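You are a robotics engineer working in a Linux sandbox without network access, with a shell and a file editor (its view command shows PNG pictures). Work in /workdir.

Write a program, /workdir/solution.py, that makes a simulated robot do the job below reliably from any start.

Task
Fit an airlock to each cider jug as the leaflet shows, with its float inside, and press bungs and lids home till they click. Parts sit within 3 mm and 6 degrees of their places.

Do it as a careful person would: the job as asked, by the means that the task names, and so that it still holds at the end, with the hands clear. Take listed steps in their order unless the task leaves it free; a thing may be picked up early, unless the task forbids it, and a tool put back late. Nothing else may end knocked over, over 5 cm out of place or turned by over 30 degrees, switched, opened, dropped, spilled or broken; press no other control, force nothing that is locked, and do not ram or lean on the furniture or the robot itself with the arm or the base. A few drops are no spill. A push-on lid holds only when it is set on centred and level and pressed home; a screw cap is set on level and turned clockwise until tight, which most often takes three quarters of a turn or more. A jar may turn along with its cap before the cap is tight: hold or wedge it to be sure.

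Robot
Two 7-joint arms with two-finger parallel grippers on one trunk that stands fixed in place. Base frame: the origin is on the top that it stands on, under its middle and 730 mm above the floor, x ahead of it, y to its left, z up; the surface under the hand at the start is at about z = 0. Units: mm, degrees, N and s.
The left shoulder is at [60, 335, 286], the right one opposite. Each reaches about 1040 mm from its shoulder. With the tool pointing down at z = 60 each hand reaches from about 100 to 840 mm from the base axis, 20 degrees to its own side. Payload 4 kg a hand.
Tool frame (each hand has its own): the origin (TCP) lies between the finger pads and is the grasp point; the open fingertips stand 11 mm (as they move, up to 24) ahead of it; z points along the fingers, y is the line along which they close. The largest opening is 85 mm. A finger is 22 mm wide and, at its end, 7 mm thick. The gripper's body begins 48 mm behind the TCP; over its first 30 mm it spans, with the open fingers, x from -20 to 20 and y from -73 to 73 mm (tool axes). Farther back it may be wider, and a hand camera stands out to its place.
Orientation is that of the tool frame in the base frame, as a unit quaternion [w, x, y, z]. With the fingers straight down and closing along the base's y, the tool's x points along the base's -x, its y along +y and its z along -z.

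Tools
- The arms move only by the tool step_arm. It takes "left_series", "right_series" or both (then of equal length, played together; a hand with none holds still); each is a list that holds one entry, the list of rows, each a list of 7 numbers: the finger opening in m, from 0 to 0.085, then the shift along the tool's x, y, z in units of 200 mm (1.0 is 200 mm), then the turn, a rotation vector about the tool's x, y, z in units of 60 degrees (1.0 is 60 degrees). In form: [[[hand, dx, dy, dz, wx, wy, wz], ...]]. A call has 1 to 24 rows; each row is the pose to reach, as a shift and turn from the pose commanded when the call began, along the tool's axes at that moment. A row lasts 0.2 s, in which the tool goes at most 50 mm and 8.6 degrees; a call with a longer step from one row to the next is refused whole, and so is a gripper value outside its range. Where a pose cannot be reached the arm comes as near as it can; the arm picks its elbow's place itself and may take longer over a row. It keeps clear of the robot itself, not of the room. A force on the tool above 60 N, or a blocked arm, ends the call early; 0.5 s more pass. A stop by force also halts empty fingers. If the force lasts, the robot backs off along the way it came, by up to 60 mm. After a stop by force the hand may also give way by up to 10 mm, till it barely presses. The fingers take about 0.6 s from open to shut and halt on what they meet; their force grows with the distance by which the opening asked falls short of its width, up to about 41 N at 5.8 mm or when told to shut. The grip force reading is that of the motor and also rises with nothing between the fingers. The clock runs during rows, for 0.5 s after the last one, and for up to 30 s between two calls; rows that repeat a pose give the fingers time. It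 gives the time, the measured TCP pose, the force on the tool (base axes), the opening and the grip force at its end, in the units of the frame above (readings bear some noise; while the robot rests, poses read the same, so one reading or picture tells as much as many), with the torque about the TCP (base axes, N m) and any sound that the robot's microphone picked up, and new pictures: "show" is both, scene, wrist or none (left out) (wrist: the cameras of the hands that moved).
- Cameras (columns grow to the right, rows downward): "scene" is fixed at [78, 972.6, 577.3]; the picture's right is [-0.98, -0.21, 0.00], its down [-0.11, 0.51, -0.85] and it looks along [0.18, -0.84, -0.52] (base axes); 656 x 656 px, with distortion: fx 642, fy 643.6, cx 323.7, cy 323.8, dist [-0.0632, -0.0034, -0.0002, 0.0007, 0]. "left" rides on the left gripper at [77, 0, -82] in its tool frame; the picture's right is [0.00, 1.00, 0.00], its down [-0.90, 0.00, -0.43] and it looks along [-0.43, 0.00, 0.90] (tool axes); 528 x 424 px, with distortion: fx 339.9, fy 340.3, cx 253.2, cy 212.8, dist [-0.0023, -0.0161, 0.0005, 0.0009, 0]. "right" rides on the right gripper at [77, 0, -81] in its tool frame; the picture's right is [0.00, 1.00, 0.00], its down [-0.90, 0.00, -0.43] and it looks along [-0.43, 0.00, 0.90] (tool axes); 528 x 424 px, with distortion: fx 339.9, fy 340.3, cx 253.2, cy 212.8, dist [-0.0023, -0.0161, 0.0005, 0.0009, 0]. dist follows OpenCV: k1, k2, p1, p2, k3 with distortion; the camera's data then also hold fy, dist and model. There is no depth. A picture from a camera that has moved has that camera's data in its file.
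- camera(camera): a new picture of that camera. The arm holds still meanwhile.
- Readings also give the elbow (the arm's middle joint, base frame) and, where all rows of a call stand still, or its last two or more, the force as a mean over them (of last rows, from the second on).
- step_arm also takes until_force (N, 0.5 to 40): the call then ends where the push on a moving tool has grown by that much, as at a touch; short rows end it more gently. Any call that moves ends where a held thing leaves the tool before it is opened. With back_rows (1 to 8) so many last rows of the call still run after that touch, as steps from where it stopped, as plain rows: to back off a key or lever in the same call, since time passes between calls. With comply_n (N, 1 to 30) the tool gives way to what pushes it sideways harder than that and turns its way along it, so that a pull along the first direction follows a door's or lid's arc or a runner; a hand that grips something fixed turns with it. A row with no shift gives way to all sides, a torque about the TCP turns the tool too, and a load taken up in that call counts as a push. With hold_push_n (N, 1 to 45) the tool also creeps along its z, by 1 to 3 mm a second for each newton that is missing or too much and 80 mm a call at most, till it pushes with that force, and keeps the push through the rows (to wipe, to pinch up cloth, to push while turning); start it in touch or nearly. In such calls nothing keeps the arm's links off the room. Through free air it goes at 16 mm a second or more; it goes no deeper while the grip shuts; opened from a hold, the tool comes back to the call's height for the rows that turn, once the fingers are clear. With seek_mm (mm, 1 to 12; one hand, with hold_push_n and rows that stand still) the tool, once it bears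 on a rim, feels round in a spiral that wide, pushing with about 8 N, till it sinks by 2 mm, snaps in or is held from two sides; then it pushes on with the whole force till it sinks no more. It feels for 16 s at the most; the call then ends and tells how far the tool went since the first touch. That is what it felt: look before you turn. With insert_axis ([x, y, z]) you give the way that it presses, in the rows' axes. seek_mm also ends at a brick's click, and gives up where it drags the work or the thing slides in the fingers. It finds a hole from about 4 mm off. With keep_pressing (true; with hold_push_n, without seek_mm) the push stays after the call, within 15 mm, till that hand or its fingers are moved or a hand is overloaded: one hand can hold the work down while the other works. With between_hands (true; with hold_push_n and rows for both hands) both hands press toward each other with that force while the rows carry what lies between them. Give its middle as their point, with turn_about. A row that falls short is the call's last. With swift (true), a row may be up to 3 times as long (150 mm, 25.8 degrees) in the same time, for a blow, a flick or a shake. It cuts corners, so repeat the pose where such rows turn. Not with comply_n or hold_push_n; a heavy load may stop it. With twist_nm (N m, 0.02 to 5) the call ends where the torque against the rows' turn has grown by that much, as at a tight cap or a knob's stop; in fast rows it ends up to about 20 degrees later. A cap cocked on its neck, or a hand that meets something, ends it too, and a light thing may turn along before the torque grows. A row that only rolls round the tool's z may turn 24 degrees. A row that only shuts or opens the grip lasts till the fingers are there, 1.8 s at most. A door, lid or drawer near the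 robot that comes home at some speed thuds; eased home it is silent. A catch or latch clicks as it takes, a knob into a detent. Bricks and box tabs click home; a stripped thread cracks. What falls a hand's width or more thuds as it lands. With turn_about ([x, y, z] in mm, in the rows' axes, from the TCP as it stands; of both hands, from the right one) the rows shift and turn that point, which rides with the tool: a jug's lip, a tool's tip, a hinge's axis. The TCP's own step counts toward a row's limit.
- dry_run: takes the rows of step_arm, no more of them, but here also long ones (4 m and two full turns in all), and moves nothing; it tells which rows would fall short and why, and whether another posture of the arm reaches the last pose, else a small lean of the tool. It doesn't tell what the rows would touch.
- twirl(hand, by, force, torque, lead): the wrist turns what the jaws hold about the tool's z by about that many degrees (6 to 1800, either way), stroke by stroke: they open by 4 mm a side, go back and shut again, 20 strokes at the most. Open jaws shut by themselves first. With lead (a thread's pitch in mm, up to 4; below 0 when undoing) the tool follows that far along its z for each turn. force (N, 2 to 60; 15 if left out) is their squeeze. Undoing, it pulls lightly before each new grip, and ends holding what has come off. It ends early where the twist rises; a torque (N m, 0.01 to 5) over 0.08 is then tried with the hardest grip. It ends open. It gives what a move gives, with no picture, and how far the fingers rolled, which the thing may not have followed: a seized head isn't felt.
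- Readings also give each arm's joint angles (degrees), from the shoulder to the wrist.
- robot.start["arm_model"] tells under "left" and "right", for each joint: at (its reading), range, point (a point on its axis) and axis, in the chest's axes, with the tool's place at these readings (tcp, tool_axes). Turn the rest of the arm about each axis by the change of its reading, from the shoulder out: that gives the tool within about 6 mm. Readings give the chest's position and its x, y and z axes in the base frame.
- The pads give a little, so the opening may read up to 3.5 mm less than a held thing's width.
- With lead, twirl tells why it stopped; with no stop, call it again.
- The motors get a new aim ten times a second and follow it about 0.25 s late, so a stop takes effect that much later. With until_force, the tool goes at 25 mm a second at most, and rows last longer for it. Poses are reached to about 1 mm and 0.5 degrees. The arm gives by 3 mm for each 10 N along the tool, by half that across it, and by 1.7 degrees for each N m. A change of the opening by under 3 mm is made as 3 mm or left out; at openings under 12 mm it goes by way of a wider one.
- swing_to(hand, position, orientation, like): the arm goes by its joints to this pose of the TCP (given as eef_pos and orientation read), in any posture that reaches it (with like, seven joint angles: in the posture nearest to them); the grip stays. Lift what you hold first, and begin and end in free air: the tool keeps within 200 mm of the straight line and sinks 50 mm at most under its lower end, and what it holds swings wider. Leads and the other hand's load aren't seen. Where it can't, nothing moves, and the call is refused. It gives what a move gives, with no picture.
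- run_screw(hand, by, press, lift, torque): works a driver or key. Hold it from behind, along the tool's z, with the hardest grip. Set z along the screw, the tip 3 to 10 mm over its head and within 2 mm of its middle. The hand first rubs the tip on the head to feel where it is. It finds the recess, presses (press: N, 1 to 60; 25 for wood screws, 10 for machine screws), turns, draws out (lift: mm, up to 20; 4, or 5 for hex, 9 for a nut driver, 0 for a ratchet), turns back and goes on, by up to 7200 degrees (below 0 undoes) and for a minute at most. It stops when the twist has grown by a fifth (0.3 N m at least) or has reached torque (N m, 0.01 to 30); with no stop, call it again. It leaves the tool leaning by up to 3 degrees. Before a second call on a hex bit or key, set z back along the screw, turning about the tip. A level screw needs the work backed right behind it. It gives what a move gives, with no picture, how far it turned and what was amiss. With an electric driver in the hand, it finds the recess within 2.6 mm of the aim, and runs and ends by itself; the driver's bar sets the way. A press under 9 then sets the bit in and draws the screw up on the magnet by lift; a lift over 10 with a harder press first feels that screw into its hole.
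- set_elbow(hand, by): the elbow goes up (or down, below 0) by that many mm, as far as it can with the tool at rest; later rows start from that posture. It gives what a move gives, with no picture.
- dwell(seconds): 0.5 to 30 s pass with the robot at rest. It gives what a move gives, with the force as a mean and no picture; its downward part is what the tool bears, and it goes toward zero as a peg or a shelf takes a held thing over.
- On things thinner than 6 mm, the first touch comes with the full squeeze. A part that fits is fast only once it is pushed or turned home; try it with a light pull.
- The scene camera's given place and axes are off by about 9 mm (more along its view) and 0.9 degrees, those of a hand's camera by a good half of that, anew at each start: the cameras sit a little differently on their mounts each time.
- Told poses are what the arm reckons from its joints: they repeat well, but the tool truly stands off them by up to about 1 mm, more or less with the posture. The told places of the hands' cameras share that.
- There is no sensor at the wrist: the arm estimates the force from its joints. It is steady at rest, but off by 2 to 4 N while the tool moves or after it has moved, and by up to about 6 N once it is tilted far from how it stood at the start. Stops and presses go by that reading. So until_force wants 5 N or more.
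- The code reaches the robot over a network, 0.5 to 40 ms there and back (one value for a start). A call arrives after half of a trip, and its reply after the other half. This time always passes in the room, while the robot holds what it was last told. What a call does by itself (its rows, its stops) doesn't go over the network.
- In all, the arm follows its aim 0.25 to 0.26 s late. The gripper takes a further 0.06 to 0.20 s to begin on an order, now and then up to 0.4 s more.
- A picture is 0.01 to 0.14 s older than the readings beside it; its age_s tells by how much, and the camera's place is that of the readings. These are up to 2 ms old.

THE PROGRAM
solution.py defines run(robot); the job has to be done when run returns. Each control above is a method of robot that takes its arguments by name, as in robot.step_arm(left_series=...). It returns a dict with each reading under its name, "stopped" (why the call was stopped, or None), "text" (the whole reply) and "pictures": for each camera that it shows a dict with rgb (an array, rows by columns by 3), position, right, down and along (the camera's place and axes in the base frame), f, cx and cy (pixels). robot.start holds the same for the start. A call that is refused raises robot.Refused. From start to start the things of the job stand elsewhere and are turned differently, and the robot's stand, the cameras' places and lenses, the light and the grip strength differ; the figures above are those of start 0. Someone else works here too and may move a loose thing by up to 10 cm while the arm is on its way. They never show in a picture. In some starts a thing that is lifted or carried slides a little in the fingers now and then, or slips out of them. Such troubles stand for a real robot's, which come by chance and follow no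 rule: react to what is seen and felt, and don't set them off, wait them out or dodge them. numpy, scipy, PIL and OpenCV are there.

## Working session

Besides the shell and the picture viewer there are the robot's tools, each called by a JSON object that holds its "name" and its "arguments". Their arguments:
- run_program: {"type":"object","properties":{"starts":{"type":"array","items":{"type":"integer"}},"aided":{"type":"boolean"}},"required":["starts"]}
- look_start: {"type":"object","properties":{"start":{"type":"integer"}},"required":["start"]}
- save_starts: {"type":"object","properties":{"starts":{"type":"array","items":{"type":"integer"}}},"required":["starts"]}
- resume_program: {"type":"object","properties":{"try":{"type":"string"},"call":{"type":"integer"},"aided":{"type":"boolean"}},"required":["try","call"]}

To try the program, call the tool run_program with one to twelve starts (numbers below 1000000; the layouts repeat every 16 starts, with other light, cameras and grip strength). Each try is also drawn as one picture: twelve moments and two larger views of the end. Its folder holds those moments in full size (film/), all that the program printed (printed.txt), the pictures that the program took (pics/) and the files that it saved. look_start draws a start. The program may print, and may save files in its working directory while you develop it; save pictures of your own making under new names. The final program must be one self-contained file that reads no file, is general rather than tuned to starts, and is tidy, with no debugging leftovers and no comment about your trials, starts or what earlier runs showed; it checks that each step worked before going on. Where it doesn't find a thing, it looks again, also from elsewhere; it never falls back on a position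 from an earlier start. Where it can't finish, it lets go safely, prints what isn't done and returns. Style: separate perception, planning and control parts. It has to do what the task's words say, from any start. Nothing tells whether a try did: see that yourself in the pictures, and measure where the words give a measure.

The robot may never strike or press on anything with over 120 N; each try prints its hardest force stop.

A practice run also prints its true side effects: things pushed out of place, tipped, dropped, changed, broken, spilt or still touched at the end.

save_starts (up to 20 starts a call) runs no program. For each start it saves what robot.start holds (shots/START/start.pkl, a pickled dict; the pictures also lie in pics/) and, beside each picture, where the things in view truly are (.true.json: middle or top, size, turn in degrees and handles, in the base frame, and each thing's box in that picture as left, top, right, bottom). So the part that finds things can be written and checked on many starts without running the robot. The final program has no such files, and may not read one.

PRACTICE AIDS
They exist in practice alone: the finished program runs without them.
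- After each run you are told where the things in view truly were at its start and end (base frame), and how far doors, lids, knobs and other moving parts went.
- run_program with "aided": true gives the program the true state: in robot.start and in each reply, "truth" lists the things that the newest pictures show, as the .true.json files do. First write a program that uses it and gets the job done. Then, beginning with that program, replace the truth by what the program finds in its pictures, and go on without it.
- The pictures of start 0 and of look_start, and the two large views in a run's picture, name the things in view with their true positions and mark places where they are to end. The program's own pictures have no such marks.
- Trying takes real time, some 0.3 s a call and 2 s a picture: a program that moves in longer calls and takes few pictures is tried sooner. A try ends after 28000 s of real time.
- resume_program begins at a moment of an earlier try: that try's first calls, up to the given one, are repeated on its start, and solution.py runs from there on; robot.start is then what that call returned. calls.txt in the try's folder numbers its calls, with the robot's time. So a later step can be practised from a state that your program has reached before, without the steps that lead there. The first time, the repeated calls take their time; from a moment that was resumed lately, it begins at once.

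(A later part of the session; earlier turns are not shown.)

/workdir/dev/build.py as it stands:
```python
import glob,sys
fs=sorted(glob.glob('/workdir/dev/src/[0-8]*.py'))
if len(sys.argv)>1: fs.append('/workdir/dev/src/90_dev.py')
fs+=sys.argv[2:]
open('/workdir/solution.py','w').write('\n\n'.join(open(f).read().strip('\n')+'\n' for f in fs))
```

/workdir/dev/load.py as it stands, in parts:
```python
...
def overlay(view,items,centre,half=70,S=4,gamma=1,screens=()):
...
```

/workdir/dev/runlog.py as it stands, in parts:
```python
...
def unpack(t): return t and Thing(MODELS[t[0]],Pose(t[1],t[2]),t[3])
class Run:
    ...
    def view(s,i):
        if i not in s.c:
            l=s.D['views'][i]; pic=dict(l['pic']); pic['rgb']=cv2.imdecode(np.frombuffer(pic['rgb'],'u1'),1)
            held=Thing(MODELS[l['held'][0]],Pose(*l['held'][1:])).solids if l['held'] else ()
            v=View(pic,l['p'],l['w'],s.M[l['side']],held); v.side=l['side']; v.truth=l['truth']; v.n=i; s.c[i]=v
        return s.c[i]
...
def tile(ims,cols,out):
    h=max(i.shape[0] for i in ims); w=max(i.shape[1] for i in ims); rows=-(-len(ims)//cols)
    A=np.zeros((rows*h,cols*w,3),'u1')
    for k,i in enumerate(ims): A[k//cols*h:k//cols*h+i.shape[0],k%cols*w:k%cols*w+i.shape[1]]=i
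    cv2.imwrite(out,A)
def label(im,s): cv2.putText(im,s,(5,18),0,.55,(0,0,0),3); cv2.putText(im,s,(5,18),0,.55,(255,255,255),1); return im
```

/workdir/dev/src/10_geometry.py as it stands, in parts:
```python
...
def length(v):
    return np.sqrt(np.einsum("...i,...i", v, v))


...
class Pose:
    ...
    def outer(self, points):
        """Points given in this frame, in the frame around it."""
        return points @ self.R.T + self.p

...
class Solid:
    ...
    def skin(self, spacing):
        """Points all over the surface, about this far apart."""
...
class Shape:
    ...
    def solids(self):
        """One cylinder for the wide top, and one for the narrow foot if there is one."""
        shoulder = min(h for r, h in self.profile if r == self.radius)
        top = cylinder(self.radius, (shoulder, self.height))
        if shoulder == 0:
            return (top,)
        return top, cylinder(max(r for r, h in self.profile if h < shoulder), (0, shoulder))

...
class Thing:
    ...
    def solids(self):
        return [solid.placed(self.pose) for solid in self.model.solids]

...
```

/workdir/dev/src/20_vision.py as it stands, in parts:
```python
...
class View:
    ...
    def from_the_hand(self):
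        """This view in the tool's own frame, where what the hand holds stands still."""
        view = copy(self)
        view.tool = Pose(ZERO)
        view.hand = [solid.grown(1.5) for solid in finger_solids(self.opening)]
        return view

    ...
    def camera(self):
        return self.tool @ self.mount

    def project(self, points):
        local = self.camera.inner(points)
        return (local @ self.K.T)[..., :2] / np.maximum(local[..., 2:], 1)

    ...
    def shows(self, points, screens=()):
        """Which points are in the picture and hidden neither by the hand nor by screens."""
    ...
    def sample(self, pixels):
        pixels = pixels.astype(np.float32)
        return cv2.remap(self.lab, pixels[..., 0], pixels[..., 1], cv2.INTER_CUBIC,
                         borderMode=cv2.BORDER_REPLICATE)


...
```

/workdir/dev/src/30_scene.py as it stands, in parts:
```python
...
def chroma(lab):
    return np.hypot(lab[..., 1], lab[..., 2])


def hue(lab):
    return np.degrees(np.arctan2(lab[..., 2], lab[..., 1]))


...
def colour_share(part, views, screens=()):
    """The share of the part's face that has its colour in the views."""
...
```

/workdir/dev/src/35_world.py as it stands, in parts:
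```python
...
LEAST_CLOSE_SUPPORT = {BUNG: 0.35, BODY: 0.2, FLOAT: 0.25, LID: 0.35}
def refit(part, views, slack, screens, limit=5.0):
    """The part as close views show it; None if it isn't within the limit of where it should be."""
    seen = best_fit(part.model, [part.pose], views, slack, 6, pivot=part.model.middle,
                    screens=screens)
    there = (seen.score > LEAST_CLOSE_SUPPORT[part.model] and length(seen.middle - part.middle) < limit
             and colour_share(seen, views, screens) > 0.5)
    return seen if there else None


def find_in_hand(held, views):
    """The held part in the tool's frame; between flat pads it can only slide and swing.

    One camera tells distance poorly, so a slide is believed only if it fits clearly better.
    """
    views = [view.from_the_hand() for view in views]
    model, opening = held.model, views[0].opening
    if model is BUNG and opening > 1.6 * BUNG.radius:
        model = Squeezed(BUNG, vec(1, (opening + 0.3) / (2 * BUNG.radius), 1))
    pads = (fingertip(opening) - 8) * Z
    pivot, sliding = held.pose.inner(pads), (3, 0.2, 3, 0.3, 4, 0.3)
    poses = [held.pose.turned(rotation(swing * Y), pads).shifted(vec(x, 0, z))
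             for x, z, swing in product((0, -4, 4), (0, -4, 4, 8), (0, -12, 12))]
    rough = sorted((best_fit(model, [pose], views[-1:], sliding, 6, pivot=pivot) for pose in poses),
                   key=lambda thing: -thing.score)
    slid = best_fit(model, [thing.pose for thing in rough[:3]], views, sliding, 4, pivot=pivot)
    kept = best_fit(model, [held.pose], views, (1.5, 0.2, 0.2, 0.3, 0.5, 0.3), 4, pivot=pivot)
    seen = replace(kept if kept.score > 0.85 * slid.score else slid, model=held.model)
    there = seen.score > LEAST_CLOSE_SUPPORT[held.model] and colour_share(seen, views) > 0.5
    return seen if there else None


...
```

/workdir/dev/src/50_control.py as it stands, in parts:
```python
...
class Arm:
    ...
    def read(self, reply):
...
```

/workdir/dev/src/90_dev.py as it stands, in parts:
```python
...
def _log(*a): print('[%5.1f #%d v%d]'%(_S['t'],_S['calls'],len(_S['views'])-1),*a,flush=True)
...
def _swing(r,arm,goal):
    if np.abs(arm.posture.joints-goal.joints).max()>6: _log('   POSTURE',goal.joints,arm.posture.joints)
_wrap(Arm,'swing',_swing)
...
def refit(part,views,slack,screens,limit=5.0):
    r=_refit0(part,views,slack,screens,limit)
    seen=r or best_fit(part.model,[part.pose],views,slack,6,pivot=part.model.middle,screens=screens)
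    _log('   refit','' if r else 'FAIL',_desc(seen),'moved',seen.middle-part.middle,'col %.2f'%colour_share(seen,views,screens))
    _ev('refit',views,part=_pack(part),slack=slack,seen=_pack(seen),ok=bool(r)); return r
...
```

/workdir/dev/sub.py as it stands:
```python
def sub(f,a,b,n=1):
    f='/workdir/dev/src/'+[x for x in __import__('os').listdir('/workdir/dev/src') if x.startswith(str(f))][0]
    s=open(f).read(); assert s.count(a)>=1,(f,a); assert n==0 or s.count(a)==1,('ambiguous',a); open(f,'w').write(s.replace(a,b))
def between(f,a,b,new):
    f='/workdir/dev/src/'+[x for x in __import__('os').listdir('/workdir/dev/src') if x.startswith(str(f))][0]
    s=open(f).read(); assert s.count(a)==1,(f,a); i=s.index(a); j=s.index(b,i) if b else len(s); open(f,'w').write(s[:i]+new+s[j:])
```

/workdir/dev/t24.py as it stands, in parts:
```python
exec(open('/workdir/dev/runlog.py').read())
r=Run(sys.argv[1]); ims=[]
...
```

```bash
cd /workdir && cat > dev/t25.py <<'EOF'
exec(open('/workdir/dev/runlog.py').read())
r=Run(sys.argv[1]); ims=[]
def stats(part,v):
    core=part.solids[0]; P=replace(core,half=.6*core.half).skin(6); P=P[v.shows(P)]
    if not len(P): return ''
    lab=v.sample(v.project(P[None]))[0]; q=lambda x:np.percentile(x,[10,50,90]).round()
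    return 'L %s C %s h %s'%(q(lab[:,0]),q(chroma(lab)),q(hue(lab)))
for e in r.events:
    if e['kind']=='inhand':
        for i in e['views']: print('hand',i,e['part'][0],stats(unpack(e['part']),r.view(i).from_the_hand()))
    if e['kind']=='refit' and e['seen'][3]>.2:
        for i in e['views']: print('refit',i,e['part'][0],stats(unpack(e['seen']),r.view(i)))
EOF
export OMP_NUM_THREADS=1; python dev/t25.py 10 | head -30
```

```text
refit 14 bung L [27. 39. 40.] C [46. 60. 62.] h [52. 55. 55.]
hand 15 bung L [ 7. 21. 32.] C [20. 39. 53.] h [32. 51. 54.]
refit 20 bung L [31. 40. 41.] C [50. 62. 63.] h [52. 54. 55.]
hand 21 bung L [14. 24. 27.] C [28. 42. 48.] h [44. 52. 53.]
refit 26 bung L [31. 38. 39.] C [52. 60. 60.] h [52. 54. 55.]
hand 27 bung L [13. 23. 28.] C [28. 40. 49.] h [47. 52. 53.]
refit 32 bung L [28. 40. 42.] C [51. 62. 64.] h [50. 54. 55.]
hand 33 bung L [14. 22. 30.] C [29. 40. 51.] h [47. 52. 53.]
refit 38 bung L [47. 62. 63.] C [51. 59. 60.] h [53. 56. 56.]
hand 39 bung L [28. 41. 45.] C [43. 60. 61.] h [52. 58. 58.]
hand 40 bung L [10. 48. 50.] C [26. 39. 46.] h [37. 48. 50.]
hand 41 bung L [10. 47. 49.] C [24. 38. 45.] h [37. 48. 51.]
refit 46 bung L [42. 57. 58.] C [44. 55. 56.] h [53. 55. 56.]
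hand 47 bung L [39. 45. 48.] C [50. 63. 65.] h [53. 57. 58.]
hand 48 bung L [ 9. 48. 50.] C [23. 37. 43.] h [43. 49. 51.]
hand 49 bung L [ 9. 50. 52.] C [24. 41. 46.] h [38. 49. 51.]
refit 54 bung L [36. 59. 60.] C [43. 51. 53.] h [51. 54. 55.]
hand 55 bung L [24. 32. 49.] C [44. 54. 60.] h [49. 52. 56.]
hand 56 bung L [ 4. 16. 25.] C [12. 32. 46.] h [29. 46. 51.]
hand 57 bung L [ 4. 16. 27.] C [11. 34. 48.] h [29. 46. 53.]
refit 62 bung L [39. 52. 54.] C [43. 51. 52.] h [53. 56. 56.]
hand 63 bung L [26. 47. 50.] C [37. 65. 66.] h [50. 58. 59.]
hand 64 bung L [11. 45. 48.] C [26. 38. 46.] h [38. 49. 51.]
hand 65 bung L [10. 46. 48.] C [25. 38. 45.] h [43. 49. 51.]
refit 70 bung L [44. 59. 60.] C [46. 56. 58.] h [53. 55. 56.]
hand 71 bung L [39. 45. 48.] C [47. 64. 65.] h [52. 58. 58.]
hand 72 bung L [ 8. 46. 48.] C [21. 36. 43.] h [34. 49. 51.]
hand 73 bung L [ 7. 43. 45.] C [21. 38. 43.] h [35. 49. 51.]
refit 78 bung L [41. 56. 57.] C [49. 55. 57.] h [52. 56. 56.]
hand 79 bung L [ 8. 27. 54.] C [22. 48. 68.] h [34. 51. 59.]
```

```bash
cd /workdir && python - <<'EOF'
exec(open('dev/sub.py').read())
sub(35,'''    there = seen.score > LEAST_CLOSE_SUPPORT[held.model] and colour_share(seen, views) > 0.5
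    return seen if there else None''','''    return seen if seen.score > LEAST_CLOSE_SUPPORT[held.model] else None''')
sub(35,"colour_share(seen, views, screens) > 0.5)","colour_share(seen, views, screens) > 0.2)")
sub(90,"""    _log('   refit','' if r""","""    if r or seen.score>0.1: _log('   refit','' if r""")
sub(90,"""    if np.abs(arm.posture.joints-goal.joints).max()>6:""","""    if length(arm.posture.elbow-goal.elbow)>25:""")
EOF
python dev/build.py dev
```

```text
(no output)
```

{"name": "run_program", "arguments": {"starts": [26], "aided": true}}

```text
start 26: the program ran to its end; ended at 809 s after 411 calls; force stops 0; side effects: none; picture: runs/011_start26/film.png
truly, at the start (base frame, mm): cider carrier middle [294.0, 229.0, 76.0], turned -92.0 degrees; airlock body middle [431.0, 624.0, 45.0], turned 138.0 degrees; airlock float middle [260.0, 580.0, 27.0], turned -90.0 degrees; airlock body middle [340.0, 525.0, 58.0], turned -90.0 degrees; airlock float middle [234.0, 425.0, 18.0], turned -76.0 degrees; airlock body middle [438.0, 537.0, 45.0], turned -141.0 degrees; airlock float middle [260.0, 470.0, 27.0], turned -90.0 degrees; bored bung middle [260.0, 10.0, 23.0], turned -90.0 degrees; airlock lid middle [355.0, 10.0, 15.0], turned -90.0 degrees; bored bung middle [295.0, -45.0, 23.0], turned -90.0 degrees; airlock lid middle [418.0, -85.0, 15.0], turned 22.0 degrees; bored bung middle [228.0, -105.0, 23.0], turned 52.0 degrees; airlock lid middle [374.0, -177.0, 6.0], turned 81.0 degrees; bung board middle [320.0, -45.0, 5.0], turned -90.0 degrees; airlock leaflet middle [540.0, 277.0, 133.0], turned -89.0 degrees; airlock board middle [320.0, 525.0, 23.0], turned -90.0 degrees
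truly, at the end (base frame, mm): cider carrier middle [294.0, 229.0, 76.0], turned -92.0 degrees; airlock body middle [298.0, 329.0, 178.0], turned 136.0 degrees; airlock body middle [294.0, 229.0, 178.0], turned -93.0 degrees; bored bung middle [298.0, 329.0, 152.0], turned -32.0 degrees; airlock lid middle [355.0, 10.0, 15.0], turned -90.0 degrees; airlock lid middle [418.0, -85.0, 15.0], turned 22.0 degrees; bored bung middle [294.0, 229.0, 152.0], turned 65.0 degrees; airlock lid middle [374.0, -177.0, 6.0], turned 81.0 degrees; airlock board middle [320.0, 525.0, 23.0], turned -90.0 degrees
   0.   0.] False
[598.7 #318 v74] update props {'carrier': ([294.0, 230.0], 0.72), 'rack': ([320.0, 525.0], 0.63), 'board': ([320.0, -45.0], 0.74), 'bench': ([497.0, 600.0], 0.63), 'leaflet': ([442.0, 275.0], 0.73)}
      lid [ 374 -177    6] t0 0.84 | lid [355  10  15] t0 0.81 | lid [418 -85  15] t0 0.73
[598.7 #318 v74] LOOK AROUND [200. 500.   0.] False
[625.1 #329 v78] update props {'carrier': ([294.0, 230.0], 0.72), 'rack': ([320.0, 525.0], 0.63), 'board': ([320.0, -45.0], 0.74), 'bench': ([497.0, 600.0], 0.63), 'leaflet': ([442.0, 275.0], 0.73)}
      lid [ 374 -177    6] t0 0.84 | lid [355  10  15] t0 0.81 | lid [418 -85  15] t0 0.73
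[625.1 #329 v78] LOOK AROUND [ 200. -250.    0.] False
[647.4 #339 v82] update props {'carrier': ([294.0, 230.0], 0.72), 'rack': ([320.0, 525.0], 0.63), 'board': ([320.0, -45.0], 0.74), 'bench': ([497.0, 600.0], 0.63), 'leaflet': ([442.0, 275.0], 0.73)}
      float [-22 -57  28] t0 0.34 | lid [ 374 -177    6] t0 0.85 | lid [418 -85  15] t0 0.83 | lid [356  10  15] t0 0.82
Setback: no float can be taken.
[657.0 #341 v82] LOOK AROUND [-22.3 -56.7  27.6] False
Setback: the right arm has no way to [ -87. -168.  264.].
Setback: no float can be taken.
[679.7 #352 v84] LOOK AROUND [-22.3 -56.7  27.6] False
[692.7 #361 v88] update props {'carrier': ([294.0, 230.0], 0.72), 'rack': ([320.0, 525.0], 0.63), 'board': ([320.0, -45.0], 0.74), 'bench': ([497.0, 600.0], 0.63), 'leaflet': ([442.0, 275.0], 0.73)}
      lid [ 374 -177    6] t0 0.85 | lid [418 -85  15] t0 0.83 | lid [356  10  15] t0 0.82
[692.7 #361 v88] LOOK AROUND [200.   0.   0.] False
[735.4 #380 v92] update props {'carrier': ([294.0, 230.0], 0.72), 'rack': ([320.0, 525.0], 0.63), 'board': ([320.0, -45.0], 0.74), 'bench': ([497.0, 600.0], 0.63), 'leaflet': ([442.0, 275.0], 0.73)}
      float [-24  22  22] t90 0.37 | lid [ 374 -177    6] t0 0.85 | lid [418 -86  15] t0 0.82 | lid [356  10  15] t0 0.81
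[735.4 #380 v92] LOOK AROUND [-23.6  22.1  22.3] True
Setback: no float can be taken.
[744.9 #382 v92] LOOK AROUND [-23.6  22.1  22.3] False
Setback: the right arm has no way to [ -38. -109.  262.].
Setback: no float can be taken.
[764.6 #392 v93] LOOK AROUND [-23.6  22.1  22.3] False
Setback: the right arm has no way to [ -38. -109.  262.].
Setback: no float can be taken.
[783.8 #401 v94] LOOK AROUND [-23.6  22.1  22.3] False
Setback: the right arm has no way to [ -38. -109.  262.].
Setback: no float can be taken.
Not done: 1 x float, 3 x lid.
[809.0 #411 v95] END cpu 116
```

```bash
cd /workdir && cut -c1-200 runs/011_start26/printed.txt | head -120
```

```text
[114.4 #38 v13] update props {'carrier': ([294.0, 230.0], 0.72), 'rack': ([320.0, 525.0], 0.63), 'board': ([320.0, -45.0], 0.74), 'bench': ([497.0, 600.0], 0.63), 'leaflet': ([442.0, 275.0], 0.73)}
      bung [295 -45  22] t0 0.72 | bung [261  10  22] t0 0.72 | bung [ 228 -105   22] t0 0.71 | body [438 537  45] t0 0.77 | body [341 525  58] t0 0.62 | body [431 624  45] t0 0.42 | float [234 425  1
[114.4 #38 v13] ERRAND bung [295.4 -44.9  22.5] t0 left jug -100 cost 0.11 lean 0 tilt 0 open+18 [ 58.  39.   0. 106.  -0.  35.  62.]
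[142.5 #42 v14]    refit  bung [295.2 -44.3  22.6] t0.0 s0.53 err [ 0.2  0.7 -0.4] tilt 0 moved [-0.2  0.6  0.1] col 0.80
[151.8 #47 v15]    inhand s0.60 d [-0.6  0.  -0. ] turn 0.2 tilt 0.3 err [ 0.6  1.2 -0.6] tilt 0 w 35.6 16.3
[159.1 #53 v17]    inhand s0.65 d [-0.3  0.  -0.1] turn 0.4 tilt 0.5 err [ 0.2  0.7 -0.6] tilt 0 w 35.6 15.9
[159.1 #53 v17]    seat [289.9 129.9 137.1] vs nominal [-0.2  0.2 -0.9]
[166.8 #57 v17]    lowered: foot [0.1 0.3 1.5] f [0.4 1.6 4.4] [ 38.  10.  -3. 122.   0.  47.  81.]
[172.2 #61 v18]    refit  bung [289.5 129.5 153. ] t0.5 s0.52 err [-0.5  0.5 -0. ] tilt 0 moved [-0.5 -0.1  1.5] col 0.78
[178.2 #65 v18]    stopped stopped in row 8 (left hand): the force on the tool  [290.4 129.7 190.2] f [-0.5 -0.2  0. ] w 0.0 28.5
[183.8 #70 v18]    heard snap f [-4.2  3.9 24. ]
[185.9 #71 v18]    pressed left True top [290.  129.6 189.4]
[185.9 #71 v18] ERRAND bung [ 228.4 -104.8   22.5] t0 left jug 0 cost 0.06 lean 0 tilt 0 open+18 [ 69.  41.   0. 102.  -0.  38. 111.]
[192.1 #76 v19]    refit  bung [ 228.8 -105.    22.6] t0.0 s0.52 err [ 0.8  0.  -0.4] tilt 0 moved [ 0.3 -0.2  0.1] col 0.79
[201.2 #81 v20]    inhand s0.60 d [-0.4  0.   1.8] turn 0.5 tilt 0.6 err [ 0.9  0.  -0.5] tilt 0 w 35.3 16.4
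[209.5 #87 v22]    inhand s0.64 d [ 0.1  0.  -0.1] turn 0.0 tilt 0.1 err [0.1 0.2 0.1] tilt 1 w 35.3 16.5
[209.5 #87 v22]    seat [294.1 229.6 137.4] vs nominal [-0.   0.1 -0.6]
[217.5 #91 v22]    stopped stopped in row 12 (left hand): the force on the tool [294.1 229.1 178.8] f [ 0.  -0.1  0.9] w 38.3 31.9
[217.5 #91 v22]    lowered: foot [ 0.4 -0.3  1.4] f [ 0.  -0.1  0.9] [ 20.   4.  -4. 130.   0.  46. 144.]
[222.5 #95 v23]    refit  bung [294.2 229.1 153.7] t0.2 s0.57 err [0.2 0.1 0.7] tilt 0 moved [ 0.1 -0.5  2.2] col 0.78
[228.8 #99 v23]    stopped stopped in row 9 (left hand): the force on the tool  [294.8 229.2 190. ] f [ 0.3 -0.1  0.8] w 0.0 31.0
[233.3 #103 v23]    heard snap f [-4.5  1.7 20.1]
[235.4 #104 v23]    pressed left True top [294.1 229.6 189.4]
[235.4 #104 v23] ERRAND bung [260.5  10.   22.5] t0 left jug 100 cost 0.43 lean -10 tilt 9 open+18 [ 66.  35.   0. 116.  17.  34.  54.]
[243.6 #108 v24]    refit  bung [260.3  10.5  22.6] t0.0 s0.62 err [ 0.3  0.5 -0.4] tilt 0 moved [-0.3  0.5  0.1] col 0.79
[252.7 #113 v25]    inhand s0.57 d [-0.  -0.  -0.1] turn 0.3 tilt 0.3 err [0.1 0.6 1.3] tilt 0 w 34.7 14.6
[262.3 #119 v27]    inhand s0.64 d [ 0.  -0.   0.1] turn 0.3 tilt 0.3 err [-0.4 -0.   0.1] tilt 0 w 34.7 15.5
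[262.3 #119 v27]    seat [297.6 329.5 137.5] vs nominal [-0.6 -0.  -0.5]
[270.4 #123 v27]    stopped stopped in row 12 (left hand): the force on the tool [298.  326.6 179.5] f [ 0.3 -1.4  1. ] w 37.6 25.6
[270.4 #123 v27]    lowered: foot [-0.1 -0.1  2.1] f [ 0.3 -1.4  1. ] [ 20.   4.   8. 131.  11.  50.  58.]
[275.4 #127 v28]    refit  bung [297.8 329.8 153.7] t0.8 s0.58 err [-0.2  0.8  0.7] tilt 0 moved [-0.4  0.3  2.2] col 0.75
[281.4 #131 v28]    stopped stopped in row 8 (left hand): the force on the tool  [298.4 329.  190.1] f [ 0.  -0.6  0.2] w 0.0 28.9
[285.8 #135 v28]    heard snap f [-5.  -1.5 22. ]
[287.9 #136 v28]    pressed left True top [298.2 329.5 189.4]
[287.9 #136 v28] ERRAND body [340.7 524.8  58. ] t0 left jug 0 cost 0.08 lean 0 tilt 0 open+18 [-35.  24.   0. 123.   0.  33. 110.]
[293.7 #140 v29]    refit  body [339.7 525.1  57.9] t0.0 s0.66 err [-0.3  0.1 -0.1] tilt 0 moved [-1.   0.4 -0.1] col 0.93
[302.5 #145 v30]    inhand s0.43 d [-0.6 -0.1 -0.1] turn 0.4 tilt 0.5 err [-0.1  0.9 -0.7] tilt 0 w 32.0 18.0
[310.8 #151 v32]    inhand s0.55 d [-0.1  0.1  0. ] turn 0.3 tilt 0.4 err [ 0.   0.6 -0.3] tilt 1 w 32.0 18.8
[310.8 #151 v32]    refit  bung [293.9 229.7 152.2] t0.7 s0.60 err [-0.1  0.7  0.2] tilt 0 moved [-0.1 -0.   1.6] col 0.87
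[310.8 #151 v32]    seat [294.  229.5 133.7] vs nominal [-0.1 -0.   0.7]
[321.1 #156 v32]    lowered: foot [-0.2 -0.3 -0.8] f [-3.3 -1.3  0.7] [ 16.   0.  -6. 125.  -1.  56.  56.]
[326.1 #160 v33]    refit  body [294.1 229.4 177.3] t0.4 s0.80 err [ 0.1  0.4 -0.7] tilt 0 moved [-0.  -0.1 -0.7] col 0.74
[326.1 #160 v33] ERRAND body [430.8 624.1  45. ] t0 left jug 100 cost 0.09 lean 0 tilt 0 open+18 [-38.  37.   0.  99.   0.  44.  83.]
[332.0 #164 v34]    refit  body [430.6 624.2  45. ] t0.0 s0.39 err [-0.4  0.2 -0. ] tilt 0 moved [-0.2  0.1 -0. ] col 0.93
[340.6 #169 v35]    inhand s0.41 d [ 0.6 -0.   0. ] turn 0.2 tilt 0.2 err [-0.9 -0.2  0.7] tilt 0 w 32.8 18.3
[347.5 #174 v37]    inhand s0.46 d [ 0.1 -0.   0. ] turn 0.2 tilt 0.6 err [0.4 0.3 1.2] tilt 0 w 32.8 18.8
[347.5 #174 v37]    refit  bung [298.  329.5 151.9] t0.1 s0.56 err [ 0.   0.5 -0.1] tilt 0 moved [0.  0.1 1.4] col 0.81
[347.5 #174 v37]    seat [298.  329.4 133.4] vs nominal [-0.2 -0.   0.4]
[358.2 #179 v37]    lowered: foot [0.1 0.1 0.5] f [-1.1 -1.1  4.7] [ -4.  -2.  -4. 127.  -0.  56.  48.]
[363.7 #183 v38]    refit  body [297.9 329.7 177.3] t0.6 s0.80 err [-0.1  0.7 -0.7] tilt 0 moved [-0.3  0.2 -0.7] col 0.71
[363.7 #183 v38] ERRAND body [438.3 536.9  45. ] t0 left jug -100 cost 0.12 lean 0 tilt 0 open+18 [-29.  33.   0. 107.  -0.  40.  89.]
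[368.0 #186 v39]    refit  body [437.8 537.1  44.9] t0.0 s0.74 err [-0.2  0.1 -0.1] tilt 0 moved [-0.5  0.2 -0.1] col 0.93
[376.6 #191 v40]    inhand s0.51 d [ 0.1  0.1 -0. ] turn 0.3 tilt 0.2 err [0.  0.8 0.1] tilt 0 w 32.4 18.9
[385.5 #197 v42]    inhand s0.38 d [-0.   0.1  0.1] turn 0.3 tilt 0.3 err [0.7 0.2 0.2] tilt 0 w 32.4 18.3
[385.5 #197 v42]    refit  bung [290.  129.6 152.1] t0.4 s0.61 err [0.  0.6 0.1] tilt 0 moved [-0.1  0.1  1.3] col 0.87
[385.5 #197 v42]    seat [290.  129.5 133.6] vs nominal [-0.  -0.1  0.6]
[396.2 #202 v42]    lowered: foot [ 0.4 -0.2 -0.1] f [ 1.8 -1.6  1.6] [ 35.   6.  -5. 118.   0.  56. 141.]
[401.4 #206 v43]    refit  body [290.1 129.3 177.4] t0.1 s0.76 err [ 0.1  0.3 -0.6] tilt 0 moved [ 0.1 -0.4 -0.6] col 0.93
[401.4 #206 v43] ERRAND float [259.9 579.8  27. ] t0 left jug 0 cost 0.23 lean 0 tilt 0 open+18 [-51.  28.   0. 129.   0.  23. 141.]
[410.6 #211 v44]    refit  float [260.1 580.   27. ] t0.0 s0.57 err [ 0.1 -0.  -0. ] tilt 0 moved [ 0.3  0.2 -0. ] col 0.85
[419.1 #216 v45]    inhand s0.45 d [1.4 0.  0. ] turn 0.1 tilt 0.3 err [0.1 0.2 0.4] tilt 0 w 20.9 22.6
[428.2 #223 v47]    inhand s0.65 d [0.1 0.  0. ] turn 0.1 tilt 0.2 err [ 0.2 -0.2  0.5] tilt 0 w 20.9 22.5
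[428.2 #223 v47]    refit  body [294.3 229.5 177.7] t0.2 s0.79 err [ 0.3  0.5 -0.3] tilt 0 moved [0.2 0.  0.4] col 0.93
[428.2 #223 v47]    seat [294.1 229.6 172.7] vs nominal [-0.  -0.  -0.3]
[436.5 #227 v47]    lowered: foot [ 0.4 -0.1 27.6] f [ 0.1 -0.7  0.1] [ 16.  -3.  -6. 121.  -1.  62. 101.]
[441.6 #231 v48]    refit  float [294.8 229.5 191.1] t0.1 s0.42 err [-0.2  0.5  0.1] tilt 0 moved [ 0.7 -0.   0.1] col 0.87
[441.6 #231 v48] ERRAND float [260.3 470.3  27. ] t0 left jug 100 cost 0.41 lean -10 tilt 9 open+18 [-34.  27.   0. 133.   1.  30.   3.]
[452.0 #235 v49]    refit  float [259.8 469.9  27. ] t0.0 s0.44 err [-0.2 -0.1 -0. ] tilt 0 moved [-0.5 -0.4 -0. ] col 0.85
[460.4 #240 v50]    inhand s0.38 d [-0.5 -0.  -0. ] turn 0.0 tilt 0.0 err [-0.8 -0.4  0.4] tilt 0 w 20.9 18.5
[468.4 #246 v52]    inhand s0.45 d [ 0.2 -0.  -0. ] turn 0.1 tilt 0.2 err [-0.1 -0.1  0.2] tilt 0 w 20.9 17.8
[468.4 #246 v52]    refit  body [298.  329.4 178.2] t0.3 s0.76 err [-0.   0.4  0.2] tilt 0 moved [0.1 0.3 0.9] col 0.83
[468.4 #246 v52]    seat [297.8 329.3 173.2] vs nominal [-0.4 -0.2  0.2]
[476.9 #250 v52]    lowered: foot [ 0.1 -0.7 26.4] f [ 0.3  0.  -0.3] [ -5.   2.   0. 117.  -4.  71. -20.]
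[482.4 #254 v53]    refit  float [298.2 330.2 190.8] t0.1 s0.34 err [ 0.2  0.2 -0.2] tilt 0 moved [-0.   0.7 -0.2] col 0.87
[482.4 #254 v53] ERRAND float [234.3 424.9  18. ] t0 left jug -100 cost 0.71 lean -20 tilt 20 open+18 [-45.  31.   0. 136. -19.  32. -13.]
[488.9 #258 v54]    refit  float [233.9 424.5  18. ] t0.0 s0.62 err [-0.1 -0.5  0. ] tilt 0 moved [-0.4 -0.4  0. ] col 0.87
[497.8 #263 v55]    inhand s0.55 d [-0.5 -0.1 -0. ] turn 0.1 tilt 0.3 err [-0.2 -0.8  0.2] tilt 0 w 20.9 18.9
[509.4 #270 v57]    inhand s0.62 d [ 0.  -0.1 -0. ] turn 0.1 tilt 0.2 err [-0.  -0.   0.5] tilt 0 w 20.9 18.9
[509.4 #270 v57]    refit  body [289.6 128.7 177.5] t0.5 s0.69 err [-0.4 -0.3 -0.5] tilt 0 moved [-0.4 -0.6  0.4] col 0.92
[509.4 #270 v57]    seat [289.3 128.5 172.4] vs nominal [-0.8 -1.1 -0.6]
[518.2 #274 v57]    lowered: foot [ 0.2  0.1 26.9] f [ 0.7 -1.6 -1.3] [ 10.   2. -10. 120. -23.  59. -80.]
[523.1 #278 v58]    refit FAIL float [289.6 128.8 191.2] t0.4 s0.17 err [-0.4 -0.2  0.2] tilt 0 moved [-0.5 -0.9  0.2] col 0.87
Setback: the float isn't in its seat.
[524.6 #280 v58] LOOK AROUND [290.  129.6 173. ] False
[524.6 #280 v58] LOOK AROUND [200. 250.   0.] False
[539.5 #291 v62] update props {'carrier': ([294.0, 230.0], 0.72), 'rack': ([320.0, 525.0], 0.63), 'board': ([320.0, -45.0], 0.74), 'bench': ([497.0, 600.0], 0.63), 'leaflet': ([442.0, 275.0], 0.73)}
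      lid [355  10  15] t0 0.85 | lid [ 374 -177    6] t0 0.84 | lid [418 -85  15] t0 0.83
[539.5 #291 v62] LOOK AROUND [200.   0.   0.] False
[557.7 #300 v66] update props {'carrier': ([294.0, 230.0], 0.72), 'rack': ([320.0, 525.0], 0.63), 'board': ([320.0, -45.0], 0.74), 'bench': ([497.0, 600.0], 0.63), 'leaflet': ([442.0, 275.0], 0.73)}
      lid [355  10  15] t0 0.82 | lid [ 374 -177    6] t0 0.81 | lid [418 -85  15] t0 0.77
[557.7 #300 v66] LOOK AROUND [450. 250.   0.] False
[581.4 #309 v70] update props {'carrier': ([294.0, 230.0], 0.72), 'rack': ([320.0, 525.0], 0.63), 'board': ([320.0, -45.0], 0.74), 'bench': ([497.0, 600.0], 0.63), 'leaflet': ([442.0, 275.0], 0.73)}
      lid [355  10  15] t0 0.82 | lid [ 374 -177    6] t0 0.81 | lid [418 -85  15] t0 0.77
[581.4 #309 v70] LOOK AROUND [450.   0.   0.] False
[598.7 #318 v74] update props {'carrier': ([294.0, 230.0], 0.72), 'rack': ([320.0, 525.0], 0.63), 'board': ([320.0, -45.0], 0.74), 'bench': ([497.0, 600.0], 0.63), 'leaflet': ([442.0, 275.0], 0.73)}
      lid [ 374 -177    6] t0 0.84 | lid [355  10  15] t0 0.81 | lid [418 -85  15] t0 0.73
[598.7 #318 v74] LOOK AROUND [200. 500.   0.] False
[625.1 #329 v78] update props {'carrier': ([294.0, 230.0], 0.72), 'rack': ([320.0, 525.0], 0.63), 'board': ([320.0, -45.0], 0.74), 'bench': ([497.0, 600.0], 0.63), 'leaflet': ([442.0, 275.0], 0.73)}
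      lid [ 374 -177    6] t0 0.84 | lid [355  10  15] t0 0.81 | lid [418 -85  15] t0 0.73
[625.1 #329 v78] LOOK AROUND [ 200. -250.    0.] False
[647.4 #339 v82] update props {'carrier': ([294.0, 230.0], 0.72), 'rack': ([320.0, 525.0], 0.63), 'board': ([320.0, -45.0], 0.74), 'bench': ([497.0, 600.0], 0.63), 'leaflet': ([442.0, 275.0], 0.73)}
      float [-22 -57  28] t0 0.34 | lid [ 374 -177    6] t0 0.85 | lid [418 -85  15] t0 0.83 | lid [356  10  15] t0 0.82
Setback: no float can be taken.
[657.0 #341 v82] LOOK AROUND [-22.3 -56.7  27.6] False
Setback: the right arm has no way to [ -87. -168.  264.].
Setback: no float can be taken.
[679.7 #352 v84] LOOK AROUND [-22.3 -56.7  27.6] False
[692.7 #361 v88] update props {'carrier': ([294.0, 230.0], 0.72), 'rack': ([320.0, 525.0], 0.63), 'board': ([320.0, -45.0], 0.74), 'bench': ([497.0, 600.0], 0.63), 'leaflet': ([442.0, 275.0], 0.73)}
      lid [ 374 -177    6] t0 0.85 | lid [418 -85  15] t0 0.83 | lid [356  10  15] t0 0.82
[692.7 #361 v88] LOOK AROUND [200.   0.   0.] False
[735.4 #380 v92] update props {'carrier': ([294.0, 230.0], 0.72), 'rack': ([320.0, 525.0], 0.63), 'board': ([320.0, -45.0], 0.74), 'bench': ([497.0, 600.0], 0.63), 'leaflet': ([442.0, 275.0], 0.73)}
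      float [-24  22  22] t90 0.37 | lid [ 374 -177    6] t0 0.85 | lid [418 -86  15] t0 0.82 | lid [356  10  15] t0 0.81
[735.4 #380 v92] LOOK AROUND [-23.6  22.1  22.3] True
Setback: no float can be taken.
[744.9 #382 v92] LOOK AROUND [-23.6  22.1  22.3] False
Setback: the right arm has no way to [ -38. -109.  262.].
Setback: no float can be taken.
[764.6 #392 v93] LOOK AROUND [-23.6  22.1  22.3] False
Setback: the right arm has no way to [ -38. -109.  262.].
Setback: no float can be taken.
```

```bash
cd /workdir && cat > dev/t26.py <<'EOF'
exec(open('/workdir/dev/runlog.py').read())
r=Run(sys.argv[1]); ims=[]
for a in sys.argv[2:]:
    e=[e for e in r.events if e['kind'] in('refit',) and int(a) in e['views']][-1]
    v=r.view(int(a)); s=unpack(e['seen']); c=s.pose.outer(s.model.height*Z); half=int(32*340/length(c-v.camera.p))
    S=max(1,round(250/half))
    ims.append(label(overlay(v,[],c,half=half,S=S),'v%d'%v.n))
    ims.append(label(overlay(v,[(s.model,s.pose)],c,half=half,S=S),'%.2f'%s.score))
tile(ims[::2]+ims[1::2],len(ims)//2,'/tmp/a.png')
EOF
export OMP_NUM_THREADS=1; python dev/t26.py 11 48 53 58
```

```text
(no output)
```

View /tmp/a.png

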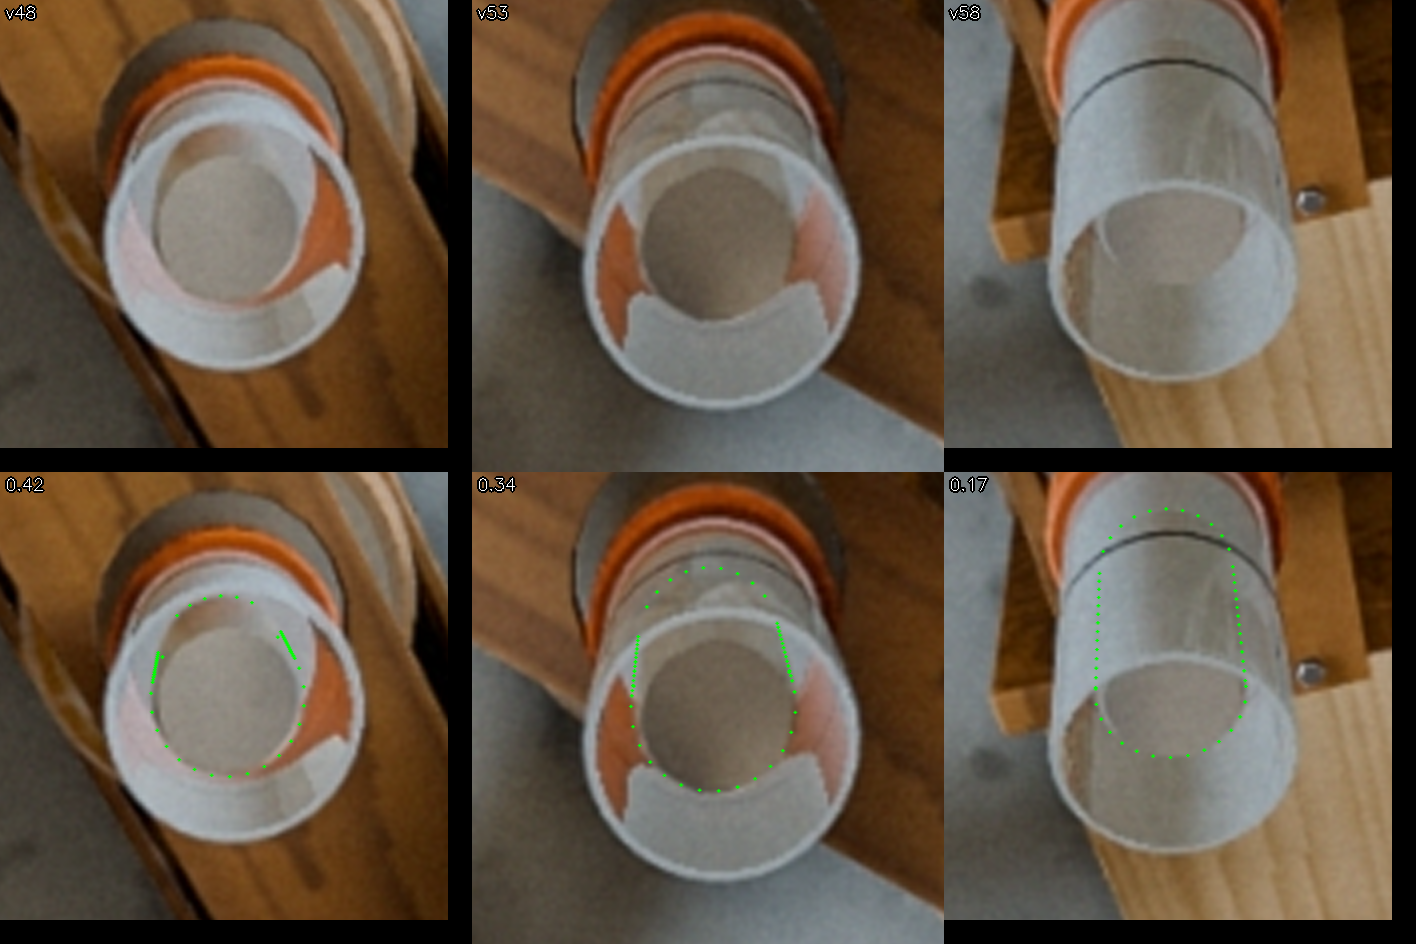

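```bash
cd /workdir && export OMP_NUM_THREADS=1; python dev/t26.py 11 33 38 46 47
```

```text
(no output)
```

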